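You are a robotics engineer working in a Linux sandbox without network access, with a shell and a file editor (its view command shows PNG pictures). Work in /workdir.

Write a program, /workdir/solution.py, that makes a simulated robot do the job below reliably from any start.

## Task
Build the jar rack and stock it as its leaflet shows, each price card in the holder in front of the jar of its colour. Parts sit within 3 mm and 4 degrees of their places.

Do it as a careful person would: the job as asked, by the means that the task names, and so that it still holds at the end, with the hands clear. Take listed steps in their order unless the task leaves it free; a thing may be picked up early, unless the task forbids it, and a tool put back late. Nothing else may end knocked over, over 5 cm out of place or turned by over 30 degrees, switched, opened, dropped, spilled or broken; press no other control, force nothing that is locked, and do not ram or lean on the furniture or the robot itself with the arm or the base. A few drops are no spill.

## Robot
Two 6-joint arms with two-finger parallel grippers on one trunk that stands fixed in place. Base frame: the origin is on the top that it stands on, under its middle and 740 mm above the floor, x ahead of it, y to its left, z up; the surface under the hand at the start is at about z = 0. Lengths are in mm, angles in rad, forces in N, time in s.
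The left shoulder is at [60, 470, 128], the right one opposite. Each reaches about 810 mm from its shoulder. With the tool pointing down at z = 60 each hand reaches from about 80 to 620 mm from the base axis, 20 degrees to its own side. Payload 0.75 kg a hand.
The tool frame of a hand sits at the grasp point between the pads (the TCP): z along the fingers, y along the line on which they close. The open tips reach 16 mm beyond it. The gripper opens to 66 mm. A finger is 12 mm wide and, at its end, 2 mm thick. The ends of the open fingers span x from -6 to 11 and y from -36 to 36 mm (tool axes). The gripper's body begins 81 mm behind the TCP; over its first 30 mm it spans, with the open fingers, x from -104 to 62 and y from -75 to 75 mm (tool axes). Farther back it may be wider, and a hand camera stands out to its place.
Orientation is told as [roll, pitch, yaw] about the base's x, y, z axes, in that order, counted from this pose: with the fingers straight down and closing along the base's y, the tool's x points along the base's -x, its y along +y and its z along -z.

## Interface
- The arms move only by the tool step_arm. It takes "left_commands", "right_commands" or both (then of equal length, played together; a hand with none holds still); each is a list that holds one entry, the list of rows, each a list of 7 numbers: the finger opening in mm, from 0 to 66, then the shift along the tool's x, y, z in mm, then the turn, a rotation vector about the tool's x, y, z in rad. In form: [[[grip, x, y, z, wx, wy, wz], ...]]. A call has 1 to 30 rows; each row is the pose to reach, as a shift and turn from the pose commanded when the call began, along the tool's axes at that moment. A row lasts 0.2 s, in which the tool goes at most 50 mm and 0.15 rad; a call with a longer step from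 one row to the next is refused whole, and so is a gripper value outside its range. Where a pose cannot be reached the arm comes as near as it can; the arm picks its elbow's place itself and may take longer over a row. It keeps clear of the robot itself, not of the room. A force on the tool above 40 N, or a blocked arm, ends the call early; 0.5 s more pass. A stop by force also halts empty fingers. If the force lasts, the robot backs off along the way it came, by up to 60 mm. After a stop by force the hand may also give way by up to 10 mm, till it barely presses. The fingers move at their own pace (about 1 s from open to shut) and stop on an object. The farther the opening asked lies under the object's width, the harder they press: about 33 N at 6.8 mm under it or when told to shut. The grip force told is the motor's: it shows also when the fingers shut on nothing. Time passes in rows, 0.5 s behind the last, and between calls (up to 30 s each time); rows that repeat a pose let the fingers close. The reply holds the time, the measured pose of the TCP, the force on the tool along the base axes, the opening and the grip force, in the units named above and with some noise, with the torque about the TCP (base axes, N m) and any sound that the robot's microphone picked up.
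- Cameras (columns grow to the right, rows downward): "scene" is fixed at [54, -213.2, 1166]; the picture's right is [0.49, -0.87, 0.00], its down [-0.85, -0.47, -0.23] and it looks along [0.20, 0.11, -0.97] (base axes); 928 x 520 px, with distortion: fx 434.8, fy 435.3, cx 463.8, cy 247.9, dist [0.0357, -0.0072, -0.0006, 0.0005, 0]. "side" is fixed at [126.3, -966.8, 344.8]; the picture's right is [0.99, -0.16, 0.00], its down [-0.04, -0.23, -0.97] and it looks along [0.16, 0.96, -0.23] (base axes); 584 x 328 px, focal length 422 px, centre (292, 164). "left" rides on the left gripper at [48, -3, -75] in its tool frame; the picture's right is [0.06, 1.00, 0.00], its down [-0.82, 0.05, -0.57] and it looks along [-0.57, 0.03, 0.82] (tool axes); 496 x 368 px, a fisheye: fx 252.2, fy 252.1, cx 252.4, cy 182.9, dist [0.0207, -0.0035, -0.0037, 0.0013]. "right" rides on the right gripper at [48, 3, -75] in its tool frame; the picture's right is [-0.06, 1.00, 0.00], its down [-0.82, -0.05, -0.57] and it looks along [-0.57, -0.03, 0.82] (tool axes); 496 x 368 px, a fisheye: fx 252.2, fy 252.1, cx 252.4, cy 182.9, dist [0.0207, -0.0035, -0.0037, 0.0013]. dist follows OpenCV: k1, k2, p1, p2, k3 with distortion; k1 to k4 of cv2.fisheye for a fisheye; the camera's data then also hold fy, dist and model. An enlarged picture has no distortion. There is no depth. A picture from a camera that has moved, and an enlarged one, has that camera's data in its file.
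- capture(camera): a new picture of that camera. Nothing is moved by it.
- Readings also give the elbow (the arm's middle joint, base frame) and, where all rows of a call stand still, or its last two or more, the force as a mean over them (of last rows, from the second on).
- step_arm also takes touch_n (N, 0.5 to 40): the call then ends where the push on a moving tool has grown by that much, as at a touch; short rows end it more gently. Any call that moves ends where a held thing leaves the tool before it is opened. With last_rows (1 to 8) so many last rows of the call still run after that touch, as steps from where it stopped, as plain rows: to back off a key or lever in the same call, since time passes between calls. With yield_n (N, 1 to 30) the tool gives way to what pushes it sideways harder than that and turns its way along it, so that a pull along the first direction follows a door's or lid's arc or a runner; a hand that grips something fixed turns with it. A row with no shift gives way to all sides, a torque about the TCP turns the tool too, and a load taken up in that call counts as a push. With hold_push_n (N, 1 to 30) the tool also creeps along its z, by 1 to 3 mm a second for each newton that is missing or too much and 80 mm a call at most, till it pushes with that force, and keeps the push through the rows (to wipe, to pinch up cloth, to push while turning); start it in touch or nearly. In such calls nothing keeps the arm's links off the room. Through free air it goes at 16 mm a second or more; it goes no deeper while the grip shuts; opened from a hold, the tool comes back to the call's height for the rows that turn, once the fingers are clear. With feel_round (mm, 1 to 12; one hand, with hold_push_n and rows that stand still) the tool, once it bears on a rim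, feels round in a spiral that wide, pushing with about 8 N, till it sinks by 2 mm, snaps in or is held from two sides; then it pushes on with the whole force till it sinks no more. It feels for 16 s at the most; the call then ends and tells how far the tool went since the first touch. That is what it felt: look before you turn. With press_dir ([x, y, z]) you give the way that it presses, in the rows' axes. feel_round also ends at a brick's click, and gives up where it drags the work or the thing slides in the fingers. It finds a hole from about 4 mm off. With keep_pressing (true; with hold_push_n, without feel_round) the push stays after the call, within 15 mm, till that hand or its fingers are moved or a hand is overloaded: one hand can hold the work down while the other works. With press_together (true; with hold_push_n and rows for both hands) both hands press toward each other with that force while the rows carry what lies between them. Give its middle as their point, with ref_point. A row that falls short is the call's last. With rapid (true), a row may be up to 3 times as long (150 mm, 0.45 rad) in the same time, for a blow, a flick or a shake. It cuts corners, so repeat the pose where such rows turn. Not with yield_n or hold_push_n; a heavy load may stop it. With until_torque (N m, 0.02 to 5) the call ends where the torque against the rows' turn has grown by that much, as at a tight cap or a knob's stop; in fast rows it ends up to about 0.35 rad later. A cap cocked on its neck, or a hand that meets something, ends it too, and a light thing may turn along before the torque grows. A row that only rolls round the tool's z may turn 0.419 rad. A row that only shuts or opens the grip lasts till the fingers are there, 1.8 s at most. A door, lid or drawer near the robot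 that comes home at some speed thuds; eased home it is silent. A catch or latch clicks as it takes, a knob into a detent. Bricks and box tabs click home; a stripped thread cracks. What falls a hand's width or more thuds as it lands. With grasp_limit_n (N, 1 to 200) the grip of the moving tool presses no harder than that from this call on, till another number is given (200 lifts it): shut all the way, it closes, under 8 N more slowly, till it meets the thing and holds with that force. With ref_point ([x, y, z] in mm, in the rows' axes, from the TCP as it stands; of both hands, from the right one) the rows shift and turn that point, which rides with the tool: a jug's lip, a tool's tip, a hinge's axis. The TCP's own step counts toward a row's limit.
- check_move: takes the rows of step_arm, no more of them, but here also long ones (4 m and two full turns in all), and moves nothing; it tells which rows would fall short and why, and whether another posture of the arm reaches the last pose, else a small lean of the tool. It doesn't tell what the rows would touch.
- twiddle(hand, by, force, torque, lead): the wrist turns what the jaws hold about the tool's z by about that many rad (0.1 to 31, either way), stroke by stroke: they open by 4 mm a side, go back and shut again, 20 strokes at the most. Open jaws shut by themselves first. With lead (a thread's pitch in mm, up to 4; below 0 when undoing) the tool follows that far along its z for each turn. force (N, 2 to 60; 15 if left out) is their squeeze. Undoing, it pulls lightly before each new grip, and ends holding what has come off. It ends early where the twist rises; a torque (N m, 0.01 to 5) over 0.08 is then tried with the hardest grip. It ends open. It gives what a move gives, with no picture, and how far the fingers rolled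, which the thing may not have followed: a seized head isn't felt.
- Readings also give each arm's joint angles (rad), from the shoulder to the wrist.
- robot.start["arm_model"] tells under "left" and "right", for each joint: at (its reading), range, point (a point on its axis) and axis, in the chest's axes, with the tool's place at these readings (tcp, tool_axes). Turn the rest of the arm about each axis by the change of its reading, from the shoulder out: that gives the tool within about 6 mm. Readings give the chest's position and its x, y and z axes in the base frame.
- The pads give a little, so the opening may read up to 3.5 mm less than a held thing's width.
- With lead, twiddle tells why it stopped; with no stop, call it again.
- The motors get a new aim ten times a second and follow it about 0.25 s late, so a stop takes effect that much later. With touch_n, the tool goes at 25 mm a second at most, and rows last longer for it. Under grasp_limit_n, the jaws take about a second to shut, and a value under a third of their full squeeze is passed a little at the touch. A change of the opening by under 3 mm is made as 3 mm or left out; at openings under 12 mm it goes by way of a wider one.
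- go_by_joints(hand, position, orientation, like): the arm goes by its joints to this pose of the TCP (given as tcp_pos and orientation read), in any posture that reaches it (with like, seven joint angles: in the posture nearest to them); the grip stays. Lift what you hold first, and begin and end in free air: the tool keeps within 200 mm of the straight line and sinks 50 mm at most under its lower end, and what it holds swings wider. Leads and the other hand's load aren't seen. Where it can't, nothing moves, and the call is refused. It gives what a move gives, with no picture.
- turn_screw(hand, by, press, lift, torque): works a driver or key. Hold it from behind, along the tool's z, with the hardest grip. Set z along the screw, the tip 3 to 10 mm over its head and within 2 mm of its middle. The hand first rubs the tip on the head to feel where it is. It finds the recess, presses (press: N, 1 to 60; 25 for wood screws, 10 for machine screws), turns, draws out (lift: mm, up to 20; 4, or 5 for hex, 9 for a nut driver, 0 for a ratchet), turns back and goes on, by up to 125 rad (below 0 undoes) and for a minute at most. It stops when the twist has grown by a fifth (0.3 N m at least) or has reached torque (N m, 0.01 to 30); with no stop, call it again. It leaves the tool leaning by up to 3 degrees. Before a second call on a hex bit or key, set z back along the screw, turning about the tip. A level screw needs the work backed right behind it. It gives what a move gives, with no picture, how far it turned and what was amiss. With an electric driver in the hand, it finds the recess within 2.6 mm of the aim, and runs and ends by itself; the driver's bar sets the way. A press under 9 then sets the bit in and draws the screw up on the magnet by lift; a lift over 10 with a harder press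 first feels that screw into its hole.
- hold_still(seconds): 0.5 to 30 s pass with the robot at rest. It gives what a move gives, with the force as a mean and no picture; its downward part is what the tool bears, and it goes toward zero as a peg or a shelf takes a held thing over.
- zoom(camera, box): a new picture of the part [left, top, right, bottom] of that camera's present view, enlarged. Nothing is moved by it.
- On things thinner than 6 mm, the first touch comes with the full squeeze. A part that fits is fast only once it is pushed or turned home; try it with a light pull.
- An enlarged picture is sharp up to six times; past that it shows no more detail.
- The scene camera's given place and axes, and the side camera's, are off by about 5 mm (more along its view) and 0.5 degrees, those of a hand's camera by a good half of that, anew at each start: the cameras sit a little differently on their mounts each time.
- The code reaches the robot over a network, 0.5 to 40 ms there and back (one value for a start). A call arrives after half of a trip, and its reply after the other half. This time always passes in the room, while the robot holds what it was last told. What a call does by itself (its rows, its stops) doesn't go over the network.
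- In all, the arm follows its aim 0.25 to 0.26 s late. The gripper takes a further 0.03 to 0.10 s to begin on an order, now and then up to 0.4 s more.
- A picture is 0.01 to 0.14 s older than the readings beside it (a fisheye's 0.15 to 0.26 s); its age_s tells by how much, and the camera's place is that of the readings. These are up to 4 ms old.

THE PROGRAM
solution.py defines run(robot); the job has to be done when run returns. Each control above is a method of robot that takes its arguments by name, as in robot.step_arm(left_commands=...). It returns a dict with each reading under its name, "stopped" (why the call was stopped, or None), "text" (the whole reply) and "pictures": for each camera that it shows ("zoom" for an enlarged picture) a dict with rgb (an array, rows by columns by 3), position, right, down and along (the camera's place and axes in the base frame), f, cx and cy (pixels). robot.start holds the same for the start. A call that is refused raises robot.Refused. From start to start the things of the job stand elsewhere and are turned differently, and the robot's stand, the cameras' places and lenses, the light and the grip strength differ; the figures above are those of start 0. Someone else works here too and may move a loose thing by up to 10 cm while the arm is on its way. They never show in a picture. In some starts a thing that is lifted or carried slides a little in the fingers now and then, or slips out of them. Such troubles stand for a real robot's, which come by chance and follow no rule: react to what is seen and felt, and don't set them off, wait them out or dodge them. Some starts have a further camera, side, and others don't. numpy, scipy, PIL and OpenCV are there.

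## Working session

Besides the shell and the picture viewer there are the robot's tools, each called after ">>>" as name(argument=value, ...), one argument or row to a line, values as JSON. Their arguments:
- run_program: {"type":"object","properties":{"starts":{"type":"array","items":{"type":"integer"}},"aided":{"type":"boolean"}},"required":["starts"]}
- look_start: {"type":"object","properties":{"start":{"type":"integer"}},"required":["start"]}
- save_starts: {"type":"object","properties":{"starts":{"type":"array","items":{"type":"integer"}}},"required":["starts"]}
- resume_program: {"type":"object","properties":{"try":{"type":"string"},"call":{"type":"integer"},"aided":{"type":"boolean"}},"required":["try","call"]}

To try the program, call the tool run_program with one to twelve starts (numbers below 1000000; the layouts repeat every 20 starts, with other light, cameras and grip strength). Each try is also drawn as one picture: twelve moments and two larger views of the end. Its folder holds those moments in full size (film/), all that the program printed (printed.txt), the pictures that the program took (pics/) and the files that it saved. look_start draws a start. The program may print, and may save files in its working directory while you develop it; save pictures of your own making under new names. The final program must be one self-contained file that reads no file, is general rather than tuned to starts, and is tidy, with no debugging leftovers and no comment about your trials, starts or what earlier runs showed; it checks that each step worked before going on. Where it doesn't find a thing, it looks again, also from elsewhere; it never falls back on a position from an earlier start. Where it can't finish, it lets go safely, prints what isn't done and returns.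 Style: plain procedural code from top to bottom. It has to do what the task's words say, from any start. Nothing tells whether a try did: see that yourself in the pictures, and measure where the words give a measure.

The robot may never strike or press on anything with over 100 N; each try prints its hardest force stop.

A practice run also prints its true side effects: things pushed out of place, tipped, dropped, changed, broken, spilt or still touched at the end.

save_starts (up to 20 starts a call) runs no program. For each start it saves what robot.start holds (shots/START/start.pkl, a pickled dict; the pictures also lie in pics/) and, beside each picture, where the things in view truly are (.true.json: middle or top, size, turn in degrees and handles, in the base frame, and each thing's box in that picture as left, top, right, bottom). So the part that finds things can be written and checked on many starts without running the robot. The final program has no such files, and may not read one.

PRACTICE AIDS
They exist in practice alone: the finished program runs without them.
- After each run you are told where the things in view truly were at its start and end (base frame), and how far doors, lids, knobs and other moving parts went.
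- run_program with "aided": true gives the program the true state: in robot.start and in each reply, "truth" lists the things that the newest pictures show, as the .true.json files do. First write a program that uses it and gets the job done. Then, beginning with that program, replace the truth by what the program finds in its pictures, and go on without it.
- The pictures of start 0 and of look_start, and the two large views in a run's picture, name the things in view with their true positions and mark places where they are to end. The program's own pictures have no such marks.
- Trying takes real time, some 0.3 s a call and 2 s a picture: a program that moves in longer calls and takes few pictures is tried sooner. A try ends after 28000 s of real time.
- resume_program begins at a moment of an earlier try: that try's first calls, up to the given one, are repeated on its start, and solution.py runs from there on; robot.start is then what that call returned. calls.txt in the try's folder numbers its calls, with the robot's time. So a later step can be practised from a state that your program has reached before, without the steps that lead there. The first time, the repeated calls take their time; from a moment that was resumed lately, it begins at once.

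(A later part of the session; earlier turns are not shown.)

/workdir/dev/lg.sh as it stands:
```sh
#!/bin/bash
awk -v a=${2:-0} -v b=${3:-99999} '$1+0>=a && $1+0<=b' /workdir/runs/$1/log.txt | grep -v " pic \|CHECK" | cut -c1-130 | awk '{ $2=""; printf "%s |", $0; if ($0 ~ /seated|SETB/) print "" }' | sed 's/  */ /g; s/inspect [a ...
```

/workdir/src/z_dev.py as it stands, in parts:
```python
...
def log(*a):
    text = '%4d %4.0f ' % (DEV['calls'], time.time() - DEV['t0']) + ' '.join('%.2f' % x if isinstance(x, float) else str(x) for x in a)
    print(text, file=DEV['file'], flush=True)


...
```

>>> run_program(
  starts=[2,6,0,1],
  aided=true,
)

```text
start 2: the program ran to its end; ended at 907 s after 671 calls; force stops 0; side effects: jr jar yellow is still touched; picture: runs/023_start2/film.png
truly, at the start (base frame, mm): jar rack base middle [245.0, -20.0, 15.0], turned 157.0 degrees; stepped side panel middle [526.0, 247.0, 104.0], turned -97.0 degrees; stepped side panel middle [517.0, 178.0, 104.0], turned -97.0 degrees; jar shelf middle [326.0, 360.0, 9.0], turned 83.0 degrees; jar shelf middle [581.0, 339.0, 9.0], turned -3.0 degrees; rack sign middle [472.0, -17.0, 36.0], turned -80.0 degrees; red sweet jar middle [320.0, -335.0, 30.0], turned -95.0 degrees; red price card middle [419.0, -382.0, 25.0], turned -100.0 degrees; yellow sweet jar middle [198.0, -248.0, 30.0], turned -125.0 degrees; yellow price card middle [461.0, -389.0, 25.0], turned -100.0 degrees; green sweet jar middle [307.0, -202.0, 30.0], turned -110.0 degrees; green price card middle [442.0, -248.0, 25.0], turned -100.0 degrees; purple sweet jar middle [235.0, -433.0, 30.0], turned -71.0 degrees; purple price card middle [473.0, -322.0, 25.0], turned -100.0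 degrees; pink sweet jar middle [312.0, -416.0, 30.0], turned -145.0 degrees; pink price card middle [430.0, -315.0, 25.0], turned -100.0 degrees
truly, at the end (base frame, mm): jar rack base middle [245.0, -20.0, 15.0], turned 157.0 degrees; stepped side panel middle [132.0, 27.0, 108.0], turned 157.0 degrees; stepped side panel middle [357.0, -67.0, 108.0], turned 157.0 degrees; jar shelf middle [237.0, -40.0, 111.0], turned 157.0 degrees; jar shelf middle [262.0, 20.0, 57.0], turned 157.0 degrees; rack sign middle [221.0, -79.0, 197.0], turned 157.0 degrees; red sweet jar middle [326.0, -12.0, 86.0], turned 33.0 degrees; red price card middle [338.0, 14.0, 73.0], turned 158.0 degrees; yellow sweet jar middle [259.0, 8.0, 132.0], turned -107.0 degrees; yellow price card middle [272.0, 42.0, 73.0], turned 157.0 degrees; green sweet jar middle [307.0, -202.0, 30.0], turned -110.0 degrees; green price card middle [206.0, 71.0, 73.0], turned 157.0 degrees; purple sweet jar middle [302.0, -71.0, 140.0], turned 0.0 degrees; purple price card middle [313.0, -44.0, 127.0], turned 157.0 degrees; pink sweet jar middle [235.0, -44.0, 140.0], turned 8.0 degrees; pink price card middle [246.0, -17.0, 127.0], turned 158.0 degrees
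Setback: the yellow jar is not where it should be in the hand.
Setback: the yellow jar is not where it should be in the hand.
Setback: the yellow jar is not where it should be in the hand.
Setback: the yellow jar is not where it should be in the hand.
<run_path>.Setback: gave up

start 6: the program ran to its end; ended at 1196 s after 834 calls; force stops 1, the hardest at 41 N; side effects: none; picture: runs/023_start6/film.png
truly, at the start (base frame, mm): jar rack base middle [194.0, -120.0, 15.0], turned -75.0 degrees; stepped side panel middle [460.0, 202.0, 104.0], turned -62.0 degrees; stepped side panel middle [493.0, 140.0, 104.0], turned -62.0 degrees; jar shelf middle [299.0, 272.0, 9.0], turned -78.0 degrees; jar shelf middle [140.0, 228.0, 9.0], turned -89.0 degrees; rack sign middle [388.0, -160.0, 36.0], turned -84.0 degrees; red sweet jar middle [340.0, -433.0, 30.0], turned -84.0 degrees; red price card middle [451.0, -485.0, 25.0], turned -92.0 degrees; yellow sweet jar middle [250.0, -334.0, 30.0], turned 162.0 degrees; yellow price card middle [494.0, -486.0, 25.0], turned -92.0 degrees; green sweet jar middle [359.0, -363.0, 30.0], turned -84.0 degrees; green price card middle [455.0, -349.0, 25.0], turned -92.0 degrees; purple sweet jar middle [212.0, -536.0, 30.0], turned -92.0 degrees; purple price card middle [496.0, -419.0, 25.0], turned -92.0 degrees; pink sweet jar middle [348.0, -545.0, 30.0], turned -101.0 degrees; pink price card middle [453.0, -417.0, 25.0], turned -92.0 degrees
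truly, at the end (base frame, mm): jar rack base middle [194.0, -120.0, 15.0], turned -75.0 degrees; stepped side panel middle [226.0, -237.0, 108.0], turned -75.0 degrees; stepped side panel middle [163.0, -2.0, 108.0], turned -75.0 degrees; jar shelf middle [152.0, -131.0, 57.0], turned -75.0 degrees; jar shelf middle [214.0, -115.0, 111.0], turned -75.0 degrees; rack sign middle [256.0, -104.0, 197.0], turned -75.0 degrees; red sweet jar middle [138.0, -61.0, 86.0], turned -159.0 degrees; red price card middle [110.0, -69.0, 73.0], turned -75.0 degrees; yellow sweet jar middle [157.0, -129.0, 86.0], turned 57.0 degrees; yellow price card middle [129.0, -138.0, 73.0], turned -74.0 degrees; green sweet jar middle [177.0, -199.0, 86.0], turned -158.0 degrees; green price card middle [148.0, -207.0, 73.0], turned -75.0 degrees; purple sweet jar middle [201.0, -44.0, 140.0], turned 164.0 degrees; purple price card middle [172.0, -51.0, 127.0], turned -75.0 degrees; pink sweet jar middle [220.0, -113.0, 140.0], turned 36.0 degrees; pink price card middle [191.0, -121.0, 127.0], turned -75.0 degrees
Setback: the left hand was stopped on its way.
Setback: the purple card is out of reach.
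Setback: the green card is not where it was.

start 0: the program ran to its end; ended at 266 s after 174 calls; force stops 0; side effects: jr side is still touched; picture: runs/023_start0/film.png
truly, at the start (base frame, mm): jar rack base middle [227.0, 83.0, 15.0], turned 167.0 degrees; stepped side panel middle [535.0, 296.0, 104.0], turned -90.0 degrees; stepped side panel middle [535.0, 226.0, 104.0], turned -90.0 degrees; jar shelf middle [219.0, 369.0, 9.0], turned -92.0 degrees; jar shelf middle [344.0, 392.0, 9.0], turned -94.0 degrees; rack sign middle [475.0, 19.0, 36.0], turned -73.0 degrees; red sweet jar middle [320.0, -274.0, 30.0], turned -97.0 degrees; red price card middle [435.0, -336.0, 25.0], turned -90.0 degrees; yellow sweet jar middle [334.0, -81.0, 30.0], turned -112.0 degrees; yellow price card middle [477.0, -336.0, 25.0], turned -90.0 degrees; green sweet jar middle [216.0, -150.0, 30.0], turned -72.0 degrees; green price card middle [436.0, -200.0, 25.0], turned -90.0 degrees; purple sweet jar middle [143.0, -339.0, 30.0], turned -73.0 degrees; purple price card middle [478.0, -268.0, 25.0], turned -90.0 degrees; pink sweet jar middle [306.0, -382.0, 30.0], turned -84.0 degrees; pink price card middle [435.0, -268.0, 25.0], turned -90.0 degrees
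truly, at the end (base frame, mm): jar rack base middle [227.0, 83.0, 15.0], turned 167.0 degrees; stepped side panel middle [107.0, 110.0, 156.0], turned 167.0 degrees; stepped side panel middle [346.0, 56.0, 108.0], turned 167.0 degrees; jar shelf middle [219.0, 369.0, 9.0], turned -92.0 degrees; jar shelf middle [344.0, 392.0, 9.0], turned -94.0 degrees; rack sign middle [475.0, 19.0, 36.0], turned -73.0 degrees; red sweet jar middle [320.0, -274.0, 30.0], turned -97.0 degrees; red price card middle [435.0, -336.0, 25.0], turned -90.0 degrees; yellow sweet jar middle [334.0, -81.0, 30.0], turned -112.0 degrees; yellow price card middle [477.0, -336.0, 25.0], turned -90.0 degrees; green sweet jar middle [216.0, -150.0, 30.0], turned -72.0 degrees; green price card middle [436.0, -200.0, 25.0], turned -90.0 degrees; purple sweet jar middle [143.0, -339.0, 30.0], turned -73.0 degrees; purple price card middle [478.0, -268.0, 25.0], turned -90.0 degrees; pink sweet jar middle [306.0, -382.0, 30.0], turned -84.0 degrees; pink price card middle [435.0, -268.0, 25.0], turned -90.0 degrees
Setback: the panel 1 does not go into its place.
Setback: the panel 1 does not go into its place.
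Setback: the panel 1 does not go into its place.
Setback: the panel 1 does not go into its place.
<run_path>.Setback: gave up

start 1: the program ran to its end; ended at 1151 s after 800 calls; force stops 0; side effects: none; picture: runs/023_start1/film.png
truly, at the start (base frame, mm): jar rack base middle [257.0, -76.0, 15.0], turned -174.0 degrees; stepped side panel middle [542.0, 226.0, 104.0], turned -120.0 degrees; stepped side panel middle [506.0, 165.0, 104.0], turned -120.0 degrees; jar shelf middle [133.0, 295.0, 9.0], turned 162.0 degrees; jar shelf middle [346.0, 224.0, 9.0], turned -95.0 degrees; rack sign middle [489.0, -82.0, 36.0], turned -103.0 degrees; red sweet jar middle [338.0, -371.0, 30.0], turned -147.0 degrees; red price card middle [462.0, -433.0, 25.0], turned -83.0 degrees; yellow sweet jar middle [152.0, -269.0, 30.0], turned -115.0 degrees; yellow price card middle [504.0, -428.0, 25.0], turned -83.0 degrees; green sweet jar middle [242.0, -255.0, 30.0], turned -108.0 degrees; green price card middle [446.0, -298.0, 25.0], turned -83.0 degrees; purple sweet jar middle [198.0, -459.0, 30.0], turned -178.0 degrees; purple price card middle [496.0, -360.0, 25.0], turned -83.0 degrees; pink sweet jar middle [326.0, -481.0, 30.0], turned -121.0 degrees; pink price card middle [454.0, -365.0, 25.0], turned -83.0 degrees
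truly, at the end (base frame, mm): jar rack base middle [257.0, -76.0, 15.0], turned -174.0 degrees; stepped side panel middle [136.0, -88.0, 108.0], turned -174.0 degrees; stepped side panel middle [379.0, -64.0, 108.0], turned -174.0 degrees; jar shelf middle [259.0, -96.0, 111.0], turned -174.0 degrees; jar shelf middle [252.0, -32.0, 57.0], turned -175.0 degrees; rack sign middle [264.0, -139.0, 197.0], turned -174.0 degrees; red sweet jar middle [324.0, -30.0, 86.0], turned 174.0 degrees; red price card middle [322.0, 0.0, 73.0], turned -174.0 degrees; yellow sweet jar middle [252.0, -37.0, 86.0], turned -6.0 degrees; yellow price card middle [251.0, -7.0, 73.0], turned -175.0 degrees; green sweet jar middle [181.0, -43.0, 86.0], turned 32.0 degrees; green price card middle [179.0, -16.0, 73.0], turned -175.0 degrees; purple sweet jar middle [331.0, -94.0, 140.0], turned -68.0 degrees; purple price card middle [329.0, -65.0, 127.0], turned -174.0 degrees; pink sweet jar middle [259.0, -102.0, 140.0], turned 170.0 degrees; pink price card middle [256.0, -71.0, 127.0], turned -174.0 degrees
Setback: the purple card is out of reach.
Setback: the green card is out of reach.
Setback: the green card is out of reach.
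Setback: the green card is out of reach.
Setback: the green card is out of reach.
<run_path>.Setback: gave up
```

```bash
cd /workdir; for s in 2 6 0 1; do tail -1 runs/023_start$s/log.txt; done; dev/lg.sh 023_start0 | cut -c1-2500
```

```text
 671 1043 END robot 999 s, cpu 48 s
 834 1311 END robot 1252 s, cpu 63 s
 174  302 END robot 294 s, cpu 9 s
 800 1253 END robot 1201 s, cpu 56 s
6 find base 0.76 0.34 |7 find panel stand 0.41 0.74 |8 find card stand 0.45 |9 find sign stand 0.88 |10 find shelf 1 0.75 0.91 |11 find shelf 2 0.64 0.91 |12 find purple jar 0.48 |13 find pink jar 0.79 |14 find blue jar 0.74 |15 find red jar 0.72 |16 find yellow jar 0.79 |17 find green jar 0.68 |17 missing [] |58 card purple 4 0.72 |58 card pink 1 0.99 |58 card blue 3 0.86 |58 card red 2 1.00 |58 card yellow 5 0.99 |58 card green 0 0.48 |60 plan panel 2 0.49 left [ 0. 17.3 76.5] |66 i[0.9, 141.4] [0.8 1. 0.7] |69 i[0.8, 130.6] [0.8 1. 0.7] |71 at grip panel 2 [ 0.1 -0.2 0. ] [-0.4 0.5 -0.4] |72 gap 6.9 |80 i[0.9, 115.2] [0.4 0.3 0.3] |84 i[0.8, 125.4] [0.3 0.3 0.2] |86 hover 19.3 [0.2 0. ] |87 sink 9.1 [-0.2 -0.4] |88 sink 0.4 [-0.3 0. ] |95 i[0.9, 155.6] [0.3 0.3 0.3] |95 seated panel 2 0.87 155.60 [0.3 0.2 0.1] [-0.1 0.4 -1. ] |
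97 plan panel 1 0.59 left [ 0. 17.3 76.5] |103 i[0.9, 164.0] [0.8 0.6 0.6] |106 i[0.9, 132.0] [0.8 0.6 0.6] |110 at grip panel 1 [0.1 0. 0.1] [-0.4 -1.1 -0.3] |111 gap 6.9 |117 i[0.8, 93.0] [0.3 0.8 0.5] |123 i[0.9, 239.0] [0.2 0.3 0.2] |126 hover 18.0 [ 0.2 -0.4] |127 sink 13.1 [-0.7 1. ] |128 sink 12.9 [-1.6 1.6] |129 SETBACK the panel 1 does not go into its place deliver |
135 i[0.9, 209.6] [0.3 0.3 0.2] |139 i[0.9, 208.4] [0.2 0.2 0.2] |142 hover 18.2 [0.2 0.4] |143 sink 12.8 [-0. 0.2] |144 sink 12.6 [-0.8 1. ] |145 SETBACK the panel 1 does not go into its place deliver |
151 i[0.9, 205.6] [0.3 0.3 0.2] |155 i[0.9, 209.6] [0.2 0.2 0.1] |157 hover 18.9 [-0.1 -0.4] |158 sink 12.6 [0.2 0.4] |159 sink 12.2 [-0.9 1.1] |160 SETBACK the panel 1 does not go into its place deliver |
166 i[0.9, 203.4] [0.3 0.3 0.2] |170 i[0.9, 207.4] [0.2 0.2 0.1] |171 hover 19.7 [-0. 0.1] |172 sink 13.0 [-0.3 0.1] |173 sink 12.7 [-1.5 1.1] |174 SETBACK the panel 1 does not go into its place deliver |
174 Traceback (most recent call last): |File line 1660, in run |real_run(Counted(robot)) |~~~~~~~~^^^^^^^^^^^^^^^^ |File line 1571, in run |raise up') |<run_path>.Setback: up | |174 END robot 294 s, cpu 9 s |
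```

```bash
cd /workdir; cat > dev/sm.sh <<'E'
#!/bin/bash
# one line per part
awk -v a=${2:-0} -v b=${3:-99999} '$1+0>=a && $1+0<=b' /workdir/runs/$1/log.txt | grep -v " pic \|inspect\|at grip\| find \| card [a-z]* [0-9] " | awk '{c=$1; $1=""; $2=""; s=$0;
 if ($3=="CHECKPOINT") {printf "\n%s:", c} else if ($3=="hover") {printf " h"} else if ($3=="sink") {printf "%s,", $4} else if ($3=="gap") {printf " g%s",$4} else {printf " |%s", substr(s,1,90)} }' | sed 's/  */ /g; s/\[ /[/g; s/ \]/]/g; s/seated [a-z]* [a-z0-9]* */S /g'; echo
E
chmod +x dev/sm.sh; for s in 6 1; do dev/sm.sh 023_start$s; done
```

```text
 | missing []
57: | plan panel 2 2.73 left [0. 60.5 116.1] g7.0 h11.3,3.8,0.1, | S 0.93 223.20 [0.1 -0.2 -0.] [-0.1 0.1 -0.2]
99: | plan panel 1 7.07 left [0. 3.2 72.8] g7.0 g7.0 h8.6,-0.1, | S 0.89 171.60 [0.4 -0. -0.] [-0. 0.6 0.2]
155: | plan shelf 1 1.68 left [-2.7 0. 16.5] g57.2 h9.7,2.6,0.9, | S 0.86 288.00 [0.3 -0.1 -0.] [0.4 -0.4 0.5]
196: | plan shelf 2 2.22 left [-2.7 0. 16.5] | move left 3 stopped in row 4 (left hand): the force on the tool passed its limit at 41 N | SETBACK the left hand was stopped on its way steer | move left 29 None ['stops so far: 1, the hardest at 41 N'] | move left 2 None ['stops so far: 1, the hardest at 41 N'] | move right 29 None ['stops so far: 1, the hardest at 41 N'] | moved ['shelf 2'] | plan shelf 2 2.16 left [-2.7 0. 16.5] | move left 1 None ['stops so far: 1, the hardest at 41 N'] | move left 29 None ['stops so far: 1, the hardest at 41 N'] | move left 1 None ['stops so far: 1, the hardest at 41 N'] | move left 3 None ['stops so far: 1, the hardest at 41 N'] | move left 4 None ['stops so far: 1, the hardest at 41 N'] | move left 2 None ['stops so far: 1, the hardest at 41 N'] | move left 1 None ['stops so far: 1, the hardest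 at 41 N'] g57.2 | move left 4 None ['stops so far: 1, the hardest at 41 N'] | move left 4 None ['stops so far: 1, the hardest at 41 N'] | move left 29 None ['stops so far: 1, the hardest at 41 N'] | move left 2 None ['stops so far: 1, the hardest at 41 N'] | move left 6 None ['stops so far: 1, the hardest at 41 N'] | move left 1 None ['stops so far: 1, the hardest at 41 N'] h | move left 4 None ['stops so far: 1, the hardest at 41 N']4.7, | move left 4 None ['stops so far: 1, the hardest at 41 N']1.5, | move left 3 None ['stops so far: 1, the hardest at 41 N']1.7, | move left 1 None ['stops so far: 1, the hardest at 41 N'] | move left 1 None ['stops so far: 1, the hardest at 41 N'] | move left 4 None ['stops so far: 1, the hardest at 41 N'] | move left 5 None ['stops so far: 1, the hardest at 41 N'] | S 0.87 165.80 [0.1 -0.1 0.] [-0.4 -0.9 1.3]
247: | plan sign 0.21 right [0.9 0. 44.9] | move right 1 None ['stops so far: 1, the hardest at 41 N'] | move right 29 None ['stops so far: 1, the hardest at 41 N'] | move right 2 None ['stops so far: 1, the hardest at 41 N'] | move right 1 None ['stops so far: 1, the hardest at 41 N'] | move right 4 None ['stops so far: 1, the hardest at 41 N'] | move right 4 None ['stops so far: 1, the hardest at 41 N'] | move right 2 None ['stops so far: 1, the hardest at 41 N'] | move right 1 None ['stops so far: 1, the hardest at 41 N'] g2.7 | move right 4 None ['stops so far: 1, the hardest at 41 N'] | move right 4 None ['stops so far: 1, the hardest at 41 N'] | move left 29 None ['stops so far: 1, the hardest at 41 N'] | move left 19 None ['stops so far: 1, the hardest at 41 N'] | move right 15 None ['stops so far: 1, the hardest at 41 N'] | move left 28 None ['stops so far: 1, the hardest at 41 N'] | move left 9 None ['stops so far: 1, the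 hardest at 41 N'] | move right 5 None ['stops so far: 1, the hardest at 41 N'] | move right 1 None ['stops so far: 1, the hardest at 41 N'] h | move right 4 None ['stops so far: 1, the hardest at 41 N']25.8, | move right 4 None ['stops so far: 1, the hardest at 41 N']16.7, | move right 2 None ['stops so far: 1, the hardest at 41 N']12.5, h | move right 4 None ['stops so far: 1, the hardest at 41 N']3.0, | move right 3 None ['stops so far: 1, the hardest at 41 N']-0.3, | move right 1 None ['stops so far: 1, the hardest at 41 N'] | move right 1 None ['stops so far: 1, the hardest at 41 N'] | move right 4 None ['stops so far: 1, the hardest at 41 N'] | move right 5 None ['stops so far: 1, the hardest at 41 N'] | S .78 284.60 [-0.4 -0. 0.1] [0.1 -0.7 -0.6]
291: | plan purple card inf None None | SETBACK the purple card is out of reach run | move left 28 None ['stops so far: 1, the hardest at 41 N'] | move left 9 None ['stops so far: 1, the hardest at 41 N'] | move right 29 None ['stops so far: 1, the hardest at 41 N'] | move right 6 None ['stops so far: 1, the hardest at 41 N'] | plan purple card 6.95 right [0.9 0. 44.9] | move right 1 None ['stops so far: 1, the hardest at 41 N'] | move right 29 None ['stops so far: 1, the hardest at 41 N'] | move right 1 None ['stops so far: 1, the hardest at 41 N'] | move right 4 None ['stops so far: 1, the hardest at 41 N'] | move right 4 None ['stops so far: 1, the hardest at 41 N'] | move right 1 None ['stops so far: 1, the hardest at 41 N'] | move right 2 None ['stops so far: 1, the hardest at 41 N'] | move right 1 None ['stops so far: 1, the hardest at 41 N'] | move right 1 None ['stops so far: 1, the hardest at 41 N'] | move right 1 None ['stops so far: 1, the hardest at 41 N'] g0.3 | move right 4 None ['stops so far: 1, the hardest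 at 41 N'] | move right 4 None ['stops so far: 1, the hardest at 41 N'] | move right 29 None ['stops so far: 1, the hardest at 41 N'] | move right 8 None ['stops so far: 1, the hardest at 41 N'] | move right 1 None ['stops so far: 1, the hardest at 41 N'] | move left 28 None ['stops so far: 1, the hardest at 41 N'] | move left 18 None ['stops so far: 1, the hardest at 41 N'] | move right 3 None ['stops so far: 1, the hardest at 41 N'] | move right 2 None ['stops so far: 1, the hardest at 41 N'] | move right 1 None ['stops so far: 1, the hardest at 41 N'] | move right 1 None ['stops so far: 1, the hardest at 41 N'] | move right 1 None ['stops so far: 1, the hardest at 41 N'] | move right 1 None ['stops so far: 1, the hardest at 41 N'] h | move right 3 None ['stops so far: 1, the hardest at 41 N']6.5, | move right 1 None ['stops so far: 1, the hardest at 41 N']4.8, | move right 1 None ['stops so far: 1, the hardest at 41 N'] | move right 1 None ['stops so far: 1, the hardest at 41 N'] | move right 4 None ['stops so far: 1, the hardest at 41 N'] | move right 5 None ['stops so far: 1, the hardest at 41 N'] | S 0.68 140.00 [-0.1 -0.1 0.1] [-0.5 0.1 0.]
340: | plan pink card 2.68 right [0. 0. 41.] | move right 1 None ['stops so far: 1, the hardest at 41 N'] | move right 29 None ['stops so far: 1, the hardest at 41 N'] | move right 2 None ['stops so far: 1, the hardest at 41 N'] | move right 1 None ['stops so far: 1, the hardest at 41 N'] | move right 3 None ['stops so far: 1, the hardest at 41 N'] | move right 4 None ['stops so far: 1, the hardest at 41 N'] | move right 2 None ['stops so far: 1, the hardest at 41 N'] | move right 1 None ['stops so far: 1, the hardest at 41 N'] g0.3 | move right 4 None ['stops so far: 1, the hardest at 41 N'] | move right 4 None ['stops so far: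 1, the hardest at 41 N'] | move right 29 None ['stops so far: 1, the hardest at 41 N'] | move right 4 None ['stops so far: 1, the hardest at 41 N'] | move right 3 None ['stops so far: 1, the hardest at 41 N'] | move right 1 None ['stops so far: 1, the hardest at 41 N'] h | move right 4 None ['stops so far: 1, the hardest at 41 N']4.8, | move right 1 None ['stops so far: 1, the hardest at 41 N'] | move right 1 None ['stops so far: 1, the hardest at 41 N'] | move right 4 None ['stops so far: 1, the hardest at 41 N'] | move right 5 None ['stops so far: 1, the hardest at 41 N'] | S 0.73 138.40 [0.2 -0.1 0.1] [0.4 0.2 -0.1]
372: | plan blue card 3.57 right [0. 0. 41.] | move right 1 None ['stops so far: 1, the hardest at 41 N'] | move right 29 None ['stops so far: 1, the hardest at 41 N'] | move right 21 None ['stops so far: 1, the hardest at 41 N'] | move right 6 None ['stops so far: 1, the hardest at 41 N'] | move right 4 None ['stops so far: 1, the hardest at 41 N'] | move right 3 None ['stops so far: 1, the hardest at 41 N'] | move right 1 None ['stops so far: 1, the hardest at 41 N'] | move right 1 None ['stops so far: 1, the hardest at 41 N'] g0.3 | move right 4 None ['stops so far: 1, the hardest at 41 N'] | move right 4 None ['stops so far: 1, the hardest at 41 N'] | move right 29 None ['stops so far: 1, the hardest at 41 N'] | move right 3 None ['stops so far: 1, the hardest at 41 N'] | move right 1 None ['stops so far: 1, the hardest at 41 N'] h | move right 3 None ['stops so far: 1, the hardest at 41 N']5.5, | move right 1 None ['stops so far: 1, the hardest at 41 N'] | move right 1 None ['stops so far: 1, the hardest at 41 N'] | move right 4 None ['stops so far: 1, the hardest at 41 N'] | move right 5 None ['stops so far: 1, the hardest at 41 N'] | S 0.74 130.60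 [0.1 0.3 0.2] [0.4 0.2 -0.1]
404: | plan red card 0.75 right [0. 0. 32.] | move right 1 None ['stops so far: 1, the hardest at 41 N'] | move right 29 None ['stops so far: 1, the hardest at 41 N'] | move right 15 None ['stops so far: 1, the hardest at 41 N'] | move right 1 None ['stops so far: 1, the hardest at 41 N'] | move right 3 None ['stops so far: 1, the hardest at 41 N'] | move right 4 None ['stops so far: 1, the hardest at 41 N'] | move right 3 None ['stops so far: 1, the hardest at 41 N'] | move right 1 None ['stops so far: 1, the hardest at 41 N'] | move right 1 None ['stops so far: 1, the hardest at 41 N'] | move right 1 None ['stops so far: 1, the hardest at 41 N'] g0.3 | move right 4 None ['stops so far: 1, the hardest at 41 N'] | move right 4 None ['stops so far: 1, the hardest at 41 N'] | move right 29 None ['stops so far: 1, the hardest at 41 N'] | move right 12 None ['stops so far: 1, the hardest at 41 N'] | move right 3 None ['stops so far: 1, the hardest at 41 N'] | move left 15 None ['stops so far: 1, the hardest at 41 N'] h | move right 4 None ['stops so far: 1, the hardest at 41 N']6.2, | move right 1 None ['stops so far: 1, the hardest at 41 N']5.0, | move right 1 None ['stops so far: 1, the hardest at 41 N'] | move right 1 None ['stops so far: 1, the hardest at 41 N'] | move right 4 None ['stops so far: 1, the hardest at 41 N'] | move right 5 None ['stops so far: 1, the hardest at 41 N'] | S 0.57 85.60 [-0.2 -0.2 0.] [0.4 0.1 -0.1]
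438: | plan yellow card 0.83 right [0. 0. 41.] | move right 1 None ['stops so far: 1, the hardest at 41 N'] | move right 29 None ['stops so far: 1, the hardest at 41 N'] | move right 5 None ['stops so far: 1, the hardest at 41 N'] | move right 1 None ['stops so far: 1, the hardest at 41 N'] | move right 4 None ['stops so far: 1, the hardest at 41 N'] | move right 3 None ['stops so far: 1, the hardest at 41 N'] | move right 3 None ['stops so far: 1, the hardest at 41 N'] | move right 1 None ['stops so far: 1, the hardest at 41 N'] g0.3 | move right 4 None ['stops so far: 1, the hardest at 41 N'] | move right 4 None ['stops so far: 1, the hardest at 41 N'] | move right 29 None ['stops so far: 1, the hardest at 41 N'] | move right 12 None ['stops so far: 1, the hardest at 41 N'] | move right 3 None ['stops so far: 1, the hardest at 41 N'] | move right 1 None ['stops so far: 1, the hardest at 41 N'] | move right 1 None ['stops so far: 1, the hardest at 41 N'] | move right 1 None ['stops so far: 1, the hardest at 41 N'] h | move right 3 None ['stops so far: 1, the hardest at 41 N']7.4, | move right 2 None ['stops so far: 1, the hardest at 41 N']6.6, | move right 1 None ['stops so far: 1, the hardest at 41 N'] | move right 1 None ['stops so far: 1, the hardest at 41 N'] | move right 4 None ['stops so far: 1, the hardest at 41 N'] | move right 5 None ['stops so far: 1, the hardest at 41 N'] | S 0.89 83.40 [0.6 0.1 0.3] [0.2 0.2 0.1]
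472: | plan green card 0.80 right [0. 0. 32.] | move right 1 None ['stops so far: 1, the hardest at 41 N'] | move right 29 None ['stops so far: 1, the hardest at 41 N'] | move right 5 None ['stops so far: 1, the hardest at 41 N'] | SETBACK the green card is not where it was deliver | move left 29 None ['stops so far: 1, the hardest at 41 N'] | move left 7 None ['stops so far: 1, the hardest at 41 N'] | move right 29 None ['stops so far: 1, the hardest at 41 N'] | move right 1 None ['stops so far: 1, the hardest at 41 N'] | plan green card 0.80 right [0. 0. 41.] | move right 1 None ['stops so far: 1, the hardest at 41 N'] | move right 29 None ['stops so far: 1, the hardest at 41 N'] | move right 1 None ['stops so far: 1, the hardest at 41 N'] | move right 3 None ['stops so far: 1, the hardest at 41 N'] | move right 4 None ['stops so far: 1, the hardest at 41 N'] | move right 2 None ['stops so far: 1, the hardest at 41 N'] | move right 1 None ['stops so far: 1, the hardest at 41 N'] | move right 1 None ['stops so far: 1, the hardest at 41 N'] | move right 1 None ['stops so far: 1, the hardest at 41 N'] g0.3 | move right 4 None ['stops so far: 1, the hardest at 41 N'] | move right 4 None ['stops so far: 1, the hardest at 41 N'] | move right 29 None ['stops so far: 1, the hardest at 41 N'] | move right 4 None ['stops so far: 1, the hardest at 41 N'] | move left 29 None ['stops so far: 1, the hardest at 41 N'] | move left 19 None ['stops so far: 1, the hardest at 41 N'] | move right 3 None ['stops so far: 1, the hardest at 41 N'] | move left 18 None ['stops so far: 1, the hardest at 41 N'] | move right 3 None ['stops so far: 1, the hardest at 41 N'] | move right 1 None ['stops so far: 1, the hardest at 41 N'] h | move right 3 None ['stops so far: 1, the hardest at 41 N']6.3,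 | move right 1 None ['stops so far: 1, the hardest at 41 N']5.1, | move right 1 None ['stops so far: 1, the hardest at 41 N'] | move right 1 None ['stops so far: 1, the hardest at 41 N'] | move right 4 None ['stops so far: 1, the hardest at 41 N'] | move right 5 None ['stops so far: 1, the hardest at 41 N'] | move right 27 None ['stops so far: 1, the hardest at 41 N'] | move right 1 None ['stops so far: 1, the hardest at 41 N'] | S 0.77 171.60 [1.2 -0. 0.1] [-0.1 -0.2 0.3]
526: | plan purple jar 0.25 right [-0.5 0.8 55.9] | move right 1 None ['stops so far: 1, the hardest at 41 N'] | move right 29 None ['stops so far: 1, the hardest at 41 N'] | move right 2 None ['stops so far: 1, the hardest at 41 N'] | move right 4 None ['stops so far: 1, the hardest at 41 N'] | move right 4 None ['stops so far: 1, the hardest at 41 N'] | move right 2 None ['stops so far: 1, the hardest at 41 N'] | move right 1 None ['stops so far: 1, the hardest at 41 N'] g39.4 | move right 4 None ['stops so far: 1, the hardest at 41 N'] | move right 5 None ['stops so far: 1, the hardest at 41 N'] | move right 28 None ['stops so far: 1, the hardest at 41 N'] | move right 29 None ['stops so far: 1, the hardest at 41 N'] | move right 6 None ['stops so far: 1, the hardest at 41 N'] | move left 9 None ['stops so far: 1, the hardest at 41 N'] | move right 9 None ['stops so far: 1, the hardest at 41 N'] | move right 3 None ['stops so far: 1, the hardest at 41 N'] | move right 1 None ['stops so far: 1, the hardest at 41 N'] | move right 1 None ['stops so far: 1, the hardest at 41 N'] | move right 1 None ['stops so far: 1, the hardest at 41 N'] | move right 1 None ['stops so far: 1, the hardest at 41 N'] h | move right 4 None ['stops so far: 1, the hardest at 41 N']1.6, | move right 2 None ['stops so far: 1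, the hardest at 41 N']-1.2, | move right 1 None ['stops so far: 1, the hardest at 41 N'] | move right 1 None ['stops so far: 1, the hardest at 41 N'] | move right 4 None ['stops so far: 1, the hardest at 41 N'] | move right 5 None ['stops so far: 1, the hardest at 41 N'] | S 0.60 37.80 [1.3 -0.1 0.] [0.2 0.7 -2.6] | plan purple jar 0.31 right [-0.9 1.6 55.8] | move right 1 None ['stops so far: 1, the hardest at 41 N'] | move right 6 None ['stops so far: 1, the hardest at 41 N'] | move right 3 None ['stops so far: 1, the hardest at 41 N'] | move right 4 None ['stops so far: 1, the hardest at 41 N'] | move right 3 None ['stops so far: 1, the hardest at 41 N'] | move right 1 None ['stops so far: 1, the hardest at 41 N'] | move right 1 None ['stops so far: 1, the hardest at 41 N'] g39.7 | move right 4 None ['stops so far: 1, the hardest at 41 N'] | move right 5 None ['stops so far: 1, the hardest at 41 N'] | move right 2 None ['stops so far: 1, the hardest at 41 N'] | move right 9 None ['stops so far: 1, the hardest at 41 N'] | move right 2 None ['stops so far: 1, the hardest at 41 N'] | move right 1 None ['stops so far: 1, the hardest at 41 N'] h | move right 4 None ['stops so far: 1, the hardest at 41 N']0.7, | move right 1 None ['stops so far: 1, the hardest at 41 N'] | move right 1 None ['stops so far: 1, the hardest at 41 N'] | move right 4 None ['stops so far: 1, the hardest at 41 N'] | move right 5 None ['stops so far: 1, the hardest at 41 N'] | S 0.80 61.60 [-0.2 0.1 0.] [0.1 0. -0.]
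587: | plan pink jar 0.50 right [-0.5 -1.8 55.8] | move right 1 None ['stops so far: 1, the hardest at 41 N'] | move right 29 None ['stops so far: 1, the hardest at 41 N'] | move right 3 None ['stops so far: 1, the hardest at 41 N'] | move right 3 None ['stops so far: 1, the hardest at 41 N'] | move right 4 None ['stops so far: 1, the hardest at 41 N'] | move right 2 None ['stops so far: 1, the hardest at 41 N'] | move right 1 None ['stops so far: 1, the hardest at 41 N'] g39.7 | move right 4 None ['stops so far: 1, the hardest at 41 N'] | move right 5 None ['stops so far: 1, the hardest at 41 N'] | move right 29 None ['stops so far: 1, the hardest at 41 N'] | move right 6 None ['stops so far: 1, the hardest at 41 N'] | move right 9 None ['stops so far: 1, the hardest at 41 N'] | move right 1 None ['stops so far: 1, the hardest at 41 N'] | move right 1 None ['stops so far: 1, the hardest at 41 N'] | move right 1 None ['stops so far: 1, the hardest at 41 N'] | move right 1 None ['stops so far: 1, the hardest at 41 N'] | move right 1 None ['stops so far: 1, the hardest at 41 N'] h | move right 4 None ['stops so far: 1, the hardest at 41 N']2.5, | move right 2 None ['stops so far: 1, the hardest at 41 N']0.6, | move right 1 None ['stops so far: 1, the hardest at 41 N'] | move right 1 None ['stops so far: 1, the hardest at 41 N'] | move right 4 None ['stops so far: 1, the hardest at 41 N'] | move right 5 None ['stops so far: 1, the hardest at 41 N'] | S 0.82 69.80 [-0.4 -0.1 -0.] [-0. 0.3 -0.1]
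622: | plan blue jar 1.13 right [0.6 0.6 55.9] | move right 1 None ['stops so far: 1, the hardest at 41 N'] | move right 29 None ['stops so far: 1, the hardest at 41 N'] | move right 15 None ['stops so far: 1, the hardest at 41 N'] | move right 4 None ['stops so far: 1, the hardest at 41 N'] | move right 4 None ['stops so far: 1, the hardest at 41 N'] | move right 2 None ['stops so far: 1, the hardest at 41 N'] | move right 1 None ['stops so far: 1, the hardest at 41 N'] g39.7 | move right 4 None ['stops so far: 1, the hardest at 41 N'] | move right 5 None ['stops so far: 1, the hardest at 41 N'] | move right 17 None ['stops so far: 1, the hardest at 41 N'] | move right 9 None ['stops so far: 1, the hardest at 41 N'] | move right 2 None ['stops so far: 1, the hardest at 41 N'] | move right 1 None ['stops so far: 1, the hardest at 41 N'] h | move right 4 None ['stops so far: 1, the hardest at 41 N']1.2, | move right 2 None ['stops so far: 1, the hardest at 41 N']-0.1, | move right 1 None ['stops so far: 1, the hardest at 41 N'] | move right 1 None ['stops so far: 1, the hardest at 41 N'] | move right 4 None ['stops so far: 1, the hardest at 41 N'] | move right 5 None ['stops so far: 1, the hardest at 41 N'] | S 0.80 41.60 [0.5 1.6 0.1] [-1.4 0.9 -1.4]
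652: | plan red jar 0.08 right [0. 0.9 55.9] | move right 1 None ['stops so far: 1, the hardest at 41 N'] | move right 29 None ['stops so far: 1, the hardest at 41 N'] | move right 1 None ['stops so far: 1, the hardest at 41 N'] | move right 4 None ['stops so far: 1, the hardest at 41 N'] | move right 4 None ['stops so far: 1, the hardest at 41 N'] | move right 1 None ['stops so far: 1, the hardest at 41 N'] | move right 2 None ['stops so far: 1, the hardest at 41 N'] | move right 1 None ['stops so far: 1, the hardest at 41 N'] g39.4 | move right 4 None ['stops so far: 1, the hardest at 41 N'] | move right 5 None ['stops so far: 1, the hardest at 41 N'] | move right 28 None ['stops so far: 1, the hardest at 41 N'] | move right 29 None ['stops so far: 1, the hardest at 41 N'] | move right 11 None ['stops so far: 1, the hardest at 41 N'] | move right 9 None ['stops so far: 1, the hardest at 41 N'] | move right 1 None ['stops so far: 1, the hardest at 41 N'] | move right 1 None ['stops so far: 1, the hardest at 41 N'] | move right 1 None ['stops so far: 1, the hardest at 41 N'] | move right 1 None ['stops so far: 1, the hardest at 41 N'] | move right 1 None ['stops so far: 1, the hardest at 41 N'] h | move right 4 None ['stops so far: 1, the hardest at 41 N']1.1, | move right 1 None ['stops so far: 1, the hardest at 41 N'] | move right 1 None ['stops so far: 1, the hardest at 41 N'] | move right 4 None ['stops so far: 1, the hardest at 41 N'] | move right 5 None ['stops so far: 1, the hardest at 41 N'] | S 0.75 38.40 [2. 0.1 0.] [0.5 1. -3.7] | plan red jar 0.13 right [0. 0.9 55.9] | move right 1 None ['stops so far: 1, the hardest at 41 N'] | move right 2 None ['stops so far: 1, the hardest at 41 N'] | move right 3 None ['stops so far: 1, the hardest at 41 N'] | move right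 4 None ['stops so far: 1, the hardest at 41 N'] | move right 3 None ['stops so far: 1, the hardest at 41 N'] | move right 1 None ['stops so far: 1, the hardest at 41 N'] g39.4 | move right 4 None ['stops so far: 1, the hardest at 41 N'] | move right 5 None ['stops so far: 1, the hardest at 41 N'] | move right 7 None ['stops so far: 1, the hardest at 41 N'] | move right 10 None ['stops so far: 1, the hardest at 41 N'] | move right 1 None ['stops so far: 1, the hardest at 41 N'] | move right 1 None ['stops so far: 1, the hardest at 41 N'] | move right 1 None ['stops so far: 1, the hardest at 41 N'] | move right 1 None ['stops so far: 1, the hardest at 41 N'] | move right 1 None ['stops so far: 1, the hardest at 41 N'] h | move right 4 None ['stops so far: 1, the hardest at 41 N']1.0, | move right 1 None ['stops so far: 1, the hardest at 41 N'] | move right 1 None ['stops so far: 1, the hardest at 41 N'] | move right 4 None ['stops so far: 1, the hardest at 41 N'] | move right 5 None ['stops so far: 1, the hardest at 41 N'] | S 0.74 44.80 [1.1 -0.2 -0.] [-0.1 0.6 -0.5]
712: | plan yellow jar 0.36 right [-0.6 0.6 55.9] | move right 1 None ['stops so far: 1, the hardest at 41 N'] | move right 29 None ['stops so far: 1, the hardest at 41 N'] | move right 25 None ['stops so far: 1, the hardest at 41 N'] | move right 4 None ['stops so far: 1, the hardest at 41 N'] | move right 4 None ['stops so far: 1, the hardest at 41 N'] | move right 2 None ['stops so far: 1, the hardest at 41 N'] | move right 1 None ['stops so far: 1, the hardest at 41 N'] g39.4 | move right 4 None ['stops so far: 1, the hardest at 41 N'] | move right 5 None ['stops so far: 1, the hardest at 41 N'] | move right 29 None ['stops so far: 1, the hardest at 41 N'] | move right 29 None ['stops so far: 1, the hardest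 at 41 N'] | move right 5 None ['stops so far: 1, the hardest at 41 N'] | move right 9 None ['stops so far: 1, the hardest at 41 N'] | move right 6 None ['stops so far: 1, the hardest at 41 N'] | move right 1 None ['stops so far: 1, the hardest at 41 N'] | move right 1 None ['stops so far: 1, the hardest at 41 N'] | move right 1 None ['stops so far: 1, the hardest at 41 N'] | move right 1 None ['stops so far: 1, the hardest at 41 N'] h | move right 4 None ['stops so far: 1, the hardest at 41 N']3.0, | move right 2 None ['stops so far: 1, the hardest at 41 N']1.0, | move right 1 None ['stops so far: 1, the hardest at 41 N'] | move right 1 None ['stops so far: 1, the hardest at 41 N'] | move right 4 None ['stops so far: 1, the hardest at 41 N'] | move right 5 None ['stops so far: 1, the hardest at 41 N'] | S 0.89 36.60 [2.1 0.1 -0.] [0.1 0.5 -2.9] | plan yellow jar 0.70 right [-0.6 0.6 55.9] | move right 1 None ['stops so far: 1, the hardest at 41 N'] | move right 2 None ['stops so far: 1, the hardest at 41 N'] | move right 3 None ['stops so far: 1, the hardest at 41 N'] | move right 4 None ['stops so far: 1, the hardest at 41 N'] | move right 3 None ['stops so far: 1, the hardest at 41 N'] | move right 1 None ['stops so far: 1, the hardest at 41 N'] g39.4 | move right 4 None ['stops so far: 1, the hardest at 41 N'] | move right 5 None ['stops so far: 1, the hardest at 41 N'] | move right 2 None ['stops so far: 1, the hardest at 41 N'] | move right 10 None ['stops so far: 1, the hardest at 41 N'] | move right 1 None ['stops so far: 1, the hardest at 41 N'] | move right 1 None ['stops so far: 1, the hardest at 41 N'] h | move right 4 None ['stops so far: 1, the hardest at 41 N']0.1, | move right 1 None ['stops so far: 1, the hardest at 41 N'] | move right 1 None ['stops so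 far: 1, the hardest at 41 N'] | move right 4 None ['stops so far: 1, the hardest at 41 N'] | move right 5 None ['stops so far: 1, the hardest at 41 N'] | S 0.84 57.80 [-0.1 -0. -0.] [-0.4 0.1 0.2]
771: | plan green jar 0.46 right [-0.5 1.8 55.8] | move right 1 None ['stops so far: 1, the hardest at 41 N'] | move right 29 None ['stops so far: 1, the hardest at 41 N'] | move right 25 None ['stops so far: 1, the hardest at 41 N'] | move right 20 None ['stops so far: 1, the hardest at 41 N'] | move right 4 None ['stops so far: 1, the hardest at 41 N'] | move right 4 None ['stops so far: 1, the hardest at 41 N'] | move right 2 None ['stops so far: 1, the hardest at 41 N'] | move right 1 None ['stops so far: 1, the hardest at 41 N'] g39.4 | move right 4 None ['stops so far: 1, the hardest at 41 N'] | move right 5 None ['stops so far: 1, the hardest at 41 N'] | move right 29 None ['stops so far: 1, the hardest at 41 N'] | move right 26 None ['stops so far: 1, the hardest at 41 N'] | move right 18 None ['stops so far: 1, the hardest at 41 N'] | move right 9 None ['stops so far: 1, the hardest at 41 N'] | move right 1 None ['stops so far: 1, the hardest at 41 N'] | move right 1 None ['stops so far: 1, the hardest at 41 N'] h | move right 4 None ['stops so far: 1, the hardest at 41 N']1.0, | move right 1 None ['stops so far: 1, the hardest at 41 N'] | move right 1 None ['stops so far: 1, the hardest at 41 N'] | move right 4 None ['stops so far: 1, the hardest at 41 N'] | move right 5 None ['stops so far: 1, the hardest at 41 N'] | S 0.83 71.20 [0.1 1.4 -0.1] [-1.6 0.5 1.5]
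803: | move right 29 None ['stops so far: 1, the hardest at 41 N'] | move right 19 None ['stops so far: 1, the hardest at 41 N'] | move right 1 None ['stops so far: 1, the hardest at 41 N'] | S 0.79 103.40 [-0. -0.1 0.2] [-0.2 0.2 0.1]
811: | S 0.79 57.60 [0.2 -0.4 -0.2] [0.5 0.3 0.5]
814: | move right 14 None ['stops so far: 1, the hardest at 41 N'] | S 0.82 53.60 [0.2 0.1 0.3] [0.6 0.1 0.]
818: | S 0.74 55.80 [-0.3 -0.8 -0.1] [0.6 0.1 -0.4]
822: | S 0.84 48.40 [0.5 -0.3 0.6] [-0. -0.1 0.9]
825: | move right 8 None ['stops so far: 1, the hardest at 41 N'] | S 0.68 102.60 [0.4 -0.1 -0.1] [0.2 -0.1 0.5] | move left 29 None ['stops so far: 1, the hardest at 41 N'] | move left 8 None ['stops so far: 1, the hardest at 41 N'] | move right 29 None ['stops so far: 1, the hardest at 41 N'] | move right 6 None ['stops so far: 1, the hardest at 41 N'] | END robot 1252 s, cpu 63 s
 | missing []
55: | plan panel 2 1.18 left [0. 1.5 72.1] g7.2 h8.3,1.2, | S 0.88 185.00 [0.3 -0.1 -0.1] [0.2 -0.2 -0.]
91: | plan panel 1 0.81 left [0. 16.5 76.1] g7.2 h11.9,3.9,0.1, | S 0.89 212.00 [0.2 -0.2 0.] [-0. 0.4 -0.1]
129: | plan shelf 1 0.94 left [0. 0. 17.] g57.4 h8.0,0.1, | S 0.90 358.40 [0.3 0.1 -0.2] [0. -0. 0.]
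167: | plan shelf 2 7.73 left [0. 0. 17.] g57.4 h9.8,4.1,0.7, | plan shelf 2 1.76 right [-1.8 0. 16.8] g57.4 h8.0,0.9, | S 0.86 215.60 [0.4 -0.1 0.] [0.1 -0.1 0.7]
238: | plan sign 0.54 right [1.8 0. 44.8] g3.0 h25.6,18.0,13.5,12.1, h4.8,-0.8, | S .61 315.40 [0.2 0.2 0.] [-0.5 -0.4 -0.8]
278: | plan purple card inf right [-5.6 0. 29.3] | SETBACK the purple card is out of reach run | plan purple card 4.43 right [0. 0. 45.] g0.8 h6.5,4.8, | S 0.73 114.80 [0.5 -0.4 0.1] [-0.5 -0. 0.]
321: | plan pink card 2.83 right [0. 0. 41.] g0.8 h9.1,8.8, h4.2, | S 0.58 91.00 [-0.1 0.1 0.1] [0.6 0.1 0.1]
364: | plan blue card 2.79 right [0. 0. 41.] g0.8 h4.8, | S 0.82 101.40 [-1. 0.8 -0.2] [-0. -0. -0.1]
403: | plan red card 1.06 right [0.9 0. 40.9] g0.8 h5.0, | S 0.75 103.00 [0.1 -0.1 0.2] [-0.4 -0. 0.1]
447: | plan yellow card 2.38 right [-1.8 0. 40.8] g0.8 h9.6,9.5, h3.3, | S 0.71 90.40 [0.1 0.2 0.1] [-0.5 0.2 0.1]
487: | plan green card 0.85 right [0. 0. 41.] g0.8 h6.3,4.2, | S 0.69 94.80 [0.5 0. 0.1] [-0.2 -0.1 0.3]
523: | plan purple jar 0.60 right [-0.9 0.2 55.9] g39.9 h0.8, | S 0.65 45.00 [1.9 -0.1 0.1] [0.9 1.8 -0.8]
558: | plan pink jar 0.63 right [0. 0. 56.] g39.9 h1.2, | S 0.79 69.80 [-0.2 0.2 0.] [0.3 -0.1 0.8]
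592: | plan blue jar 0.77 right [-1.6 -0.9 55.8] g39.5 h1.6,0.6, | S 0.86 87.20 [0.8 0.3 -0.1] [-1.1 0.7 -0.5]
629: | plan red jar 0.41 right [0. 0. 56.] g39.5 h0.2, | S 0.83 86.20 [0.9 0.2 -0.2] [-0.5 0.1 -0.3]
669: | plan yellow jar 1.26 right [-1.8 0. 55.8] g39.5 h0.3, | S 0.89 95.60 [0.9 0.1 -0.] [0.3 0.6 -0.4]
708: | plan green jar 0.57 right [0. 0. 56.] g39.5 h1.8,-0.2, | S 0.78 76.40 [1.3 0. 0.] [-0.1 -0.2 0.]
747: | S 0.63 66.80 [-0.5 0.2 -0.9] [-0.5 0.5 0.5]
751: | S 0.85 70.20 [-0.2 -0.3 0.] [0.7 -0.2 -0.1]
755: | S 0.71 56.40 [-0.2 -0. -0.] [0.2 0. 0.2]
758: | S 0.77 72.80 [0.1 -0.1 0.1] [-0.5 -0.1 0.1]
762: | S 0.84 77.80 [0.3 -0.1 -0.] [-0.5 0.1 0.4]
766: | S 0.76 48.80 [-4.2 -0.3 -0.] [-0.2 0.2 0.] | plan green card inf None None | SETBACK the green card is out of reach run | S 0.53 84.60 [-4.7 -0.3 -0.1] [-0.3 -0. -0.1] | plan green card inf None None | SETBACK the green card is out of reach run | S 0.48 66.60 [-5. 0.1 0.2] [-0.3 -0. -0.] | plan green card inf None None | SETBACK the green card is out of reach run | S 0.54 118.20 [-4.5 -0.7 0.2] [0. -0.2 -0.3] | plan green card inf None None | SETBACK the green card is out of reach run | Traceback (most recent call last): | line 1660, in run | | | line 1571, in run | up') | up | | END robot 1201 s, cpu 56 s
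```

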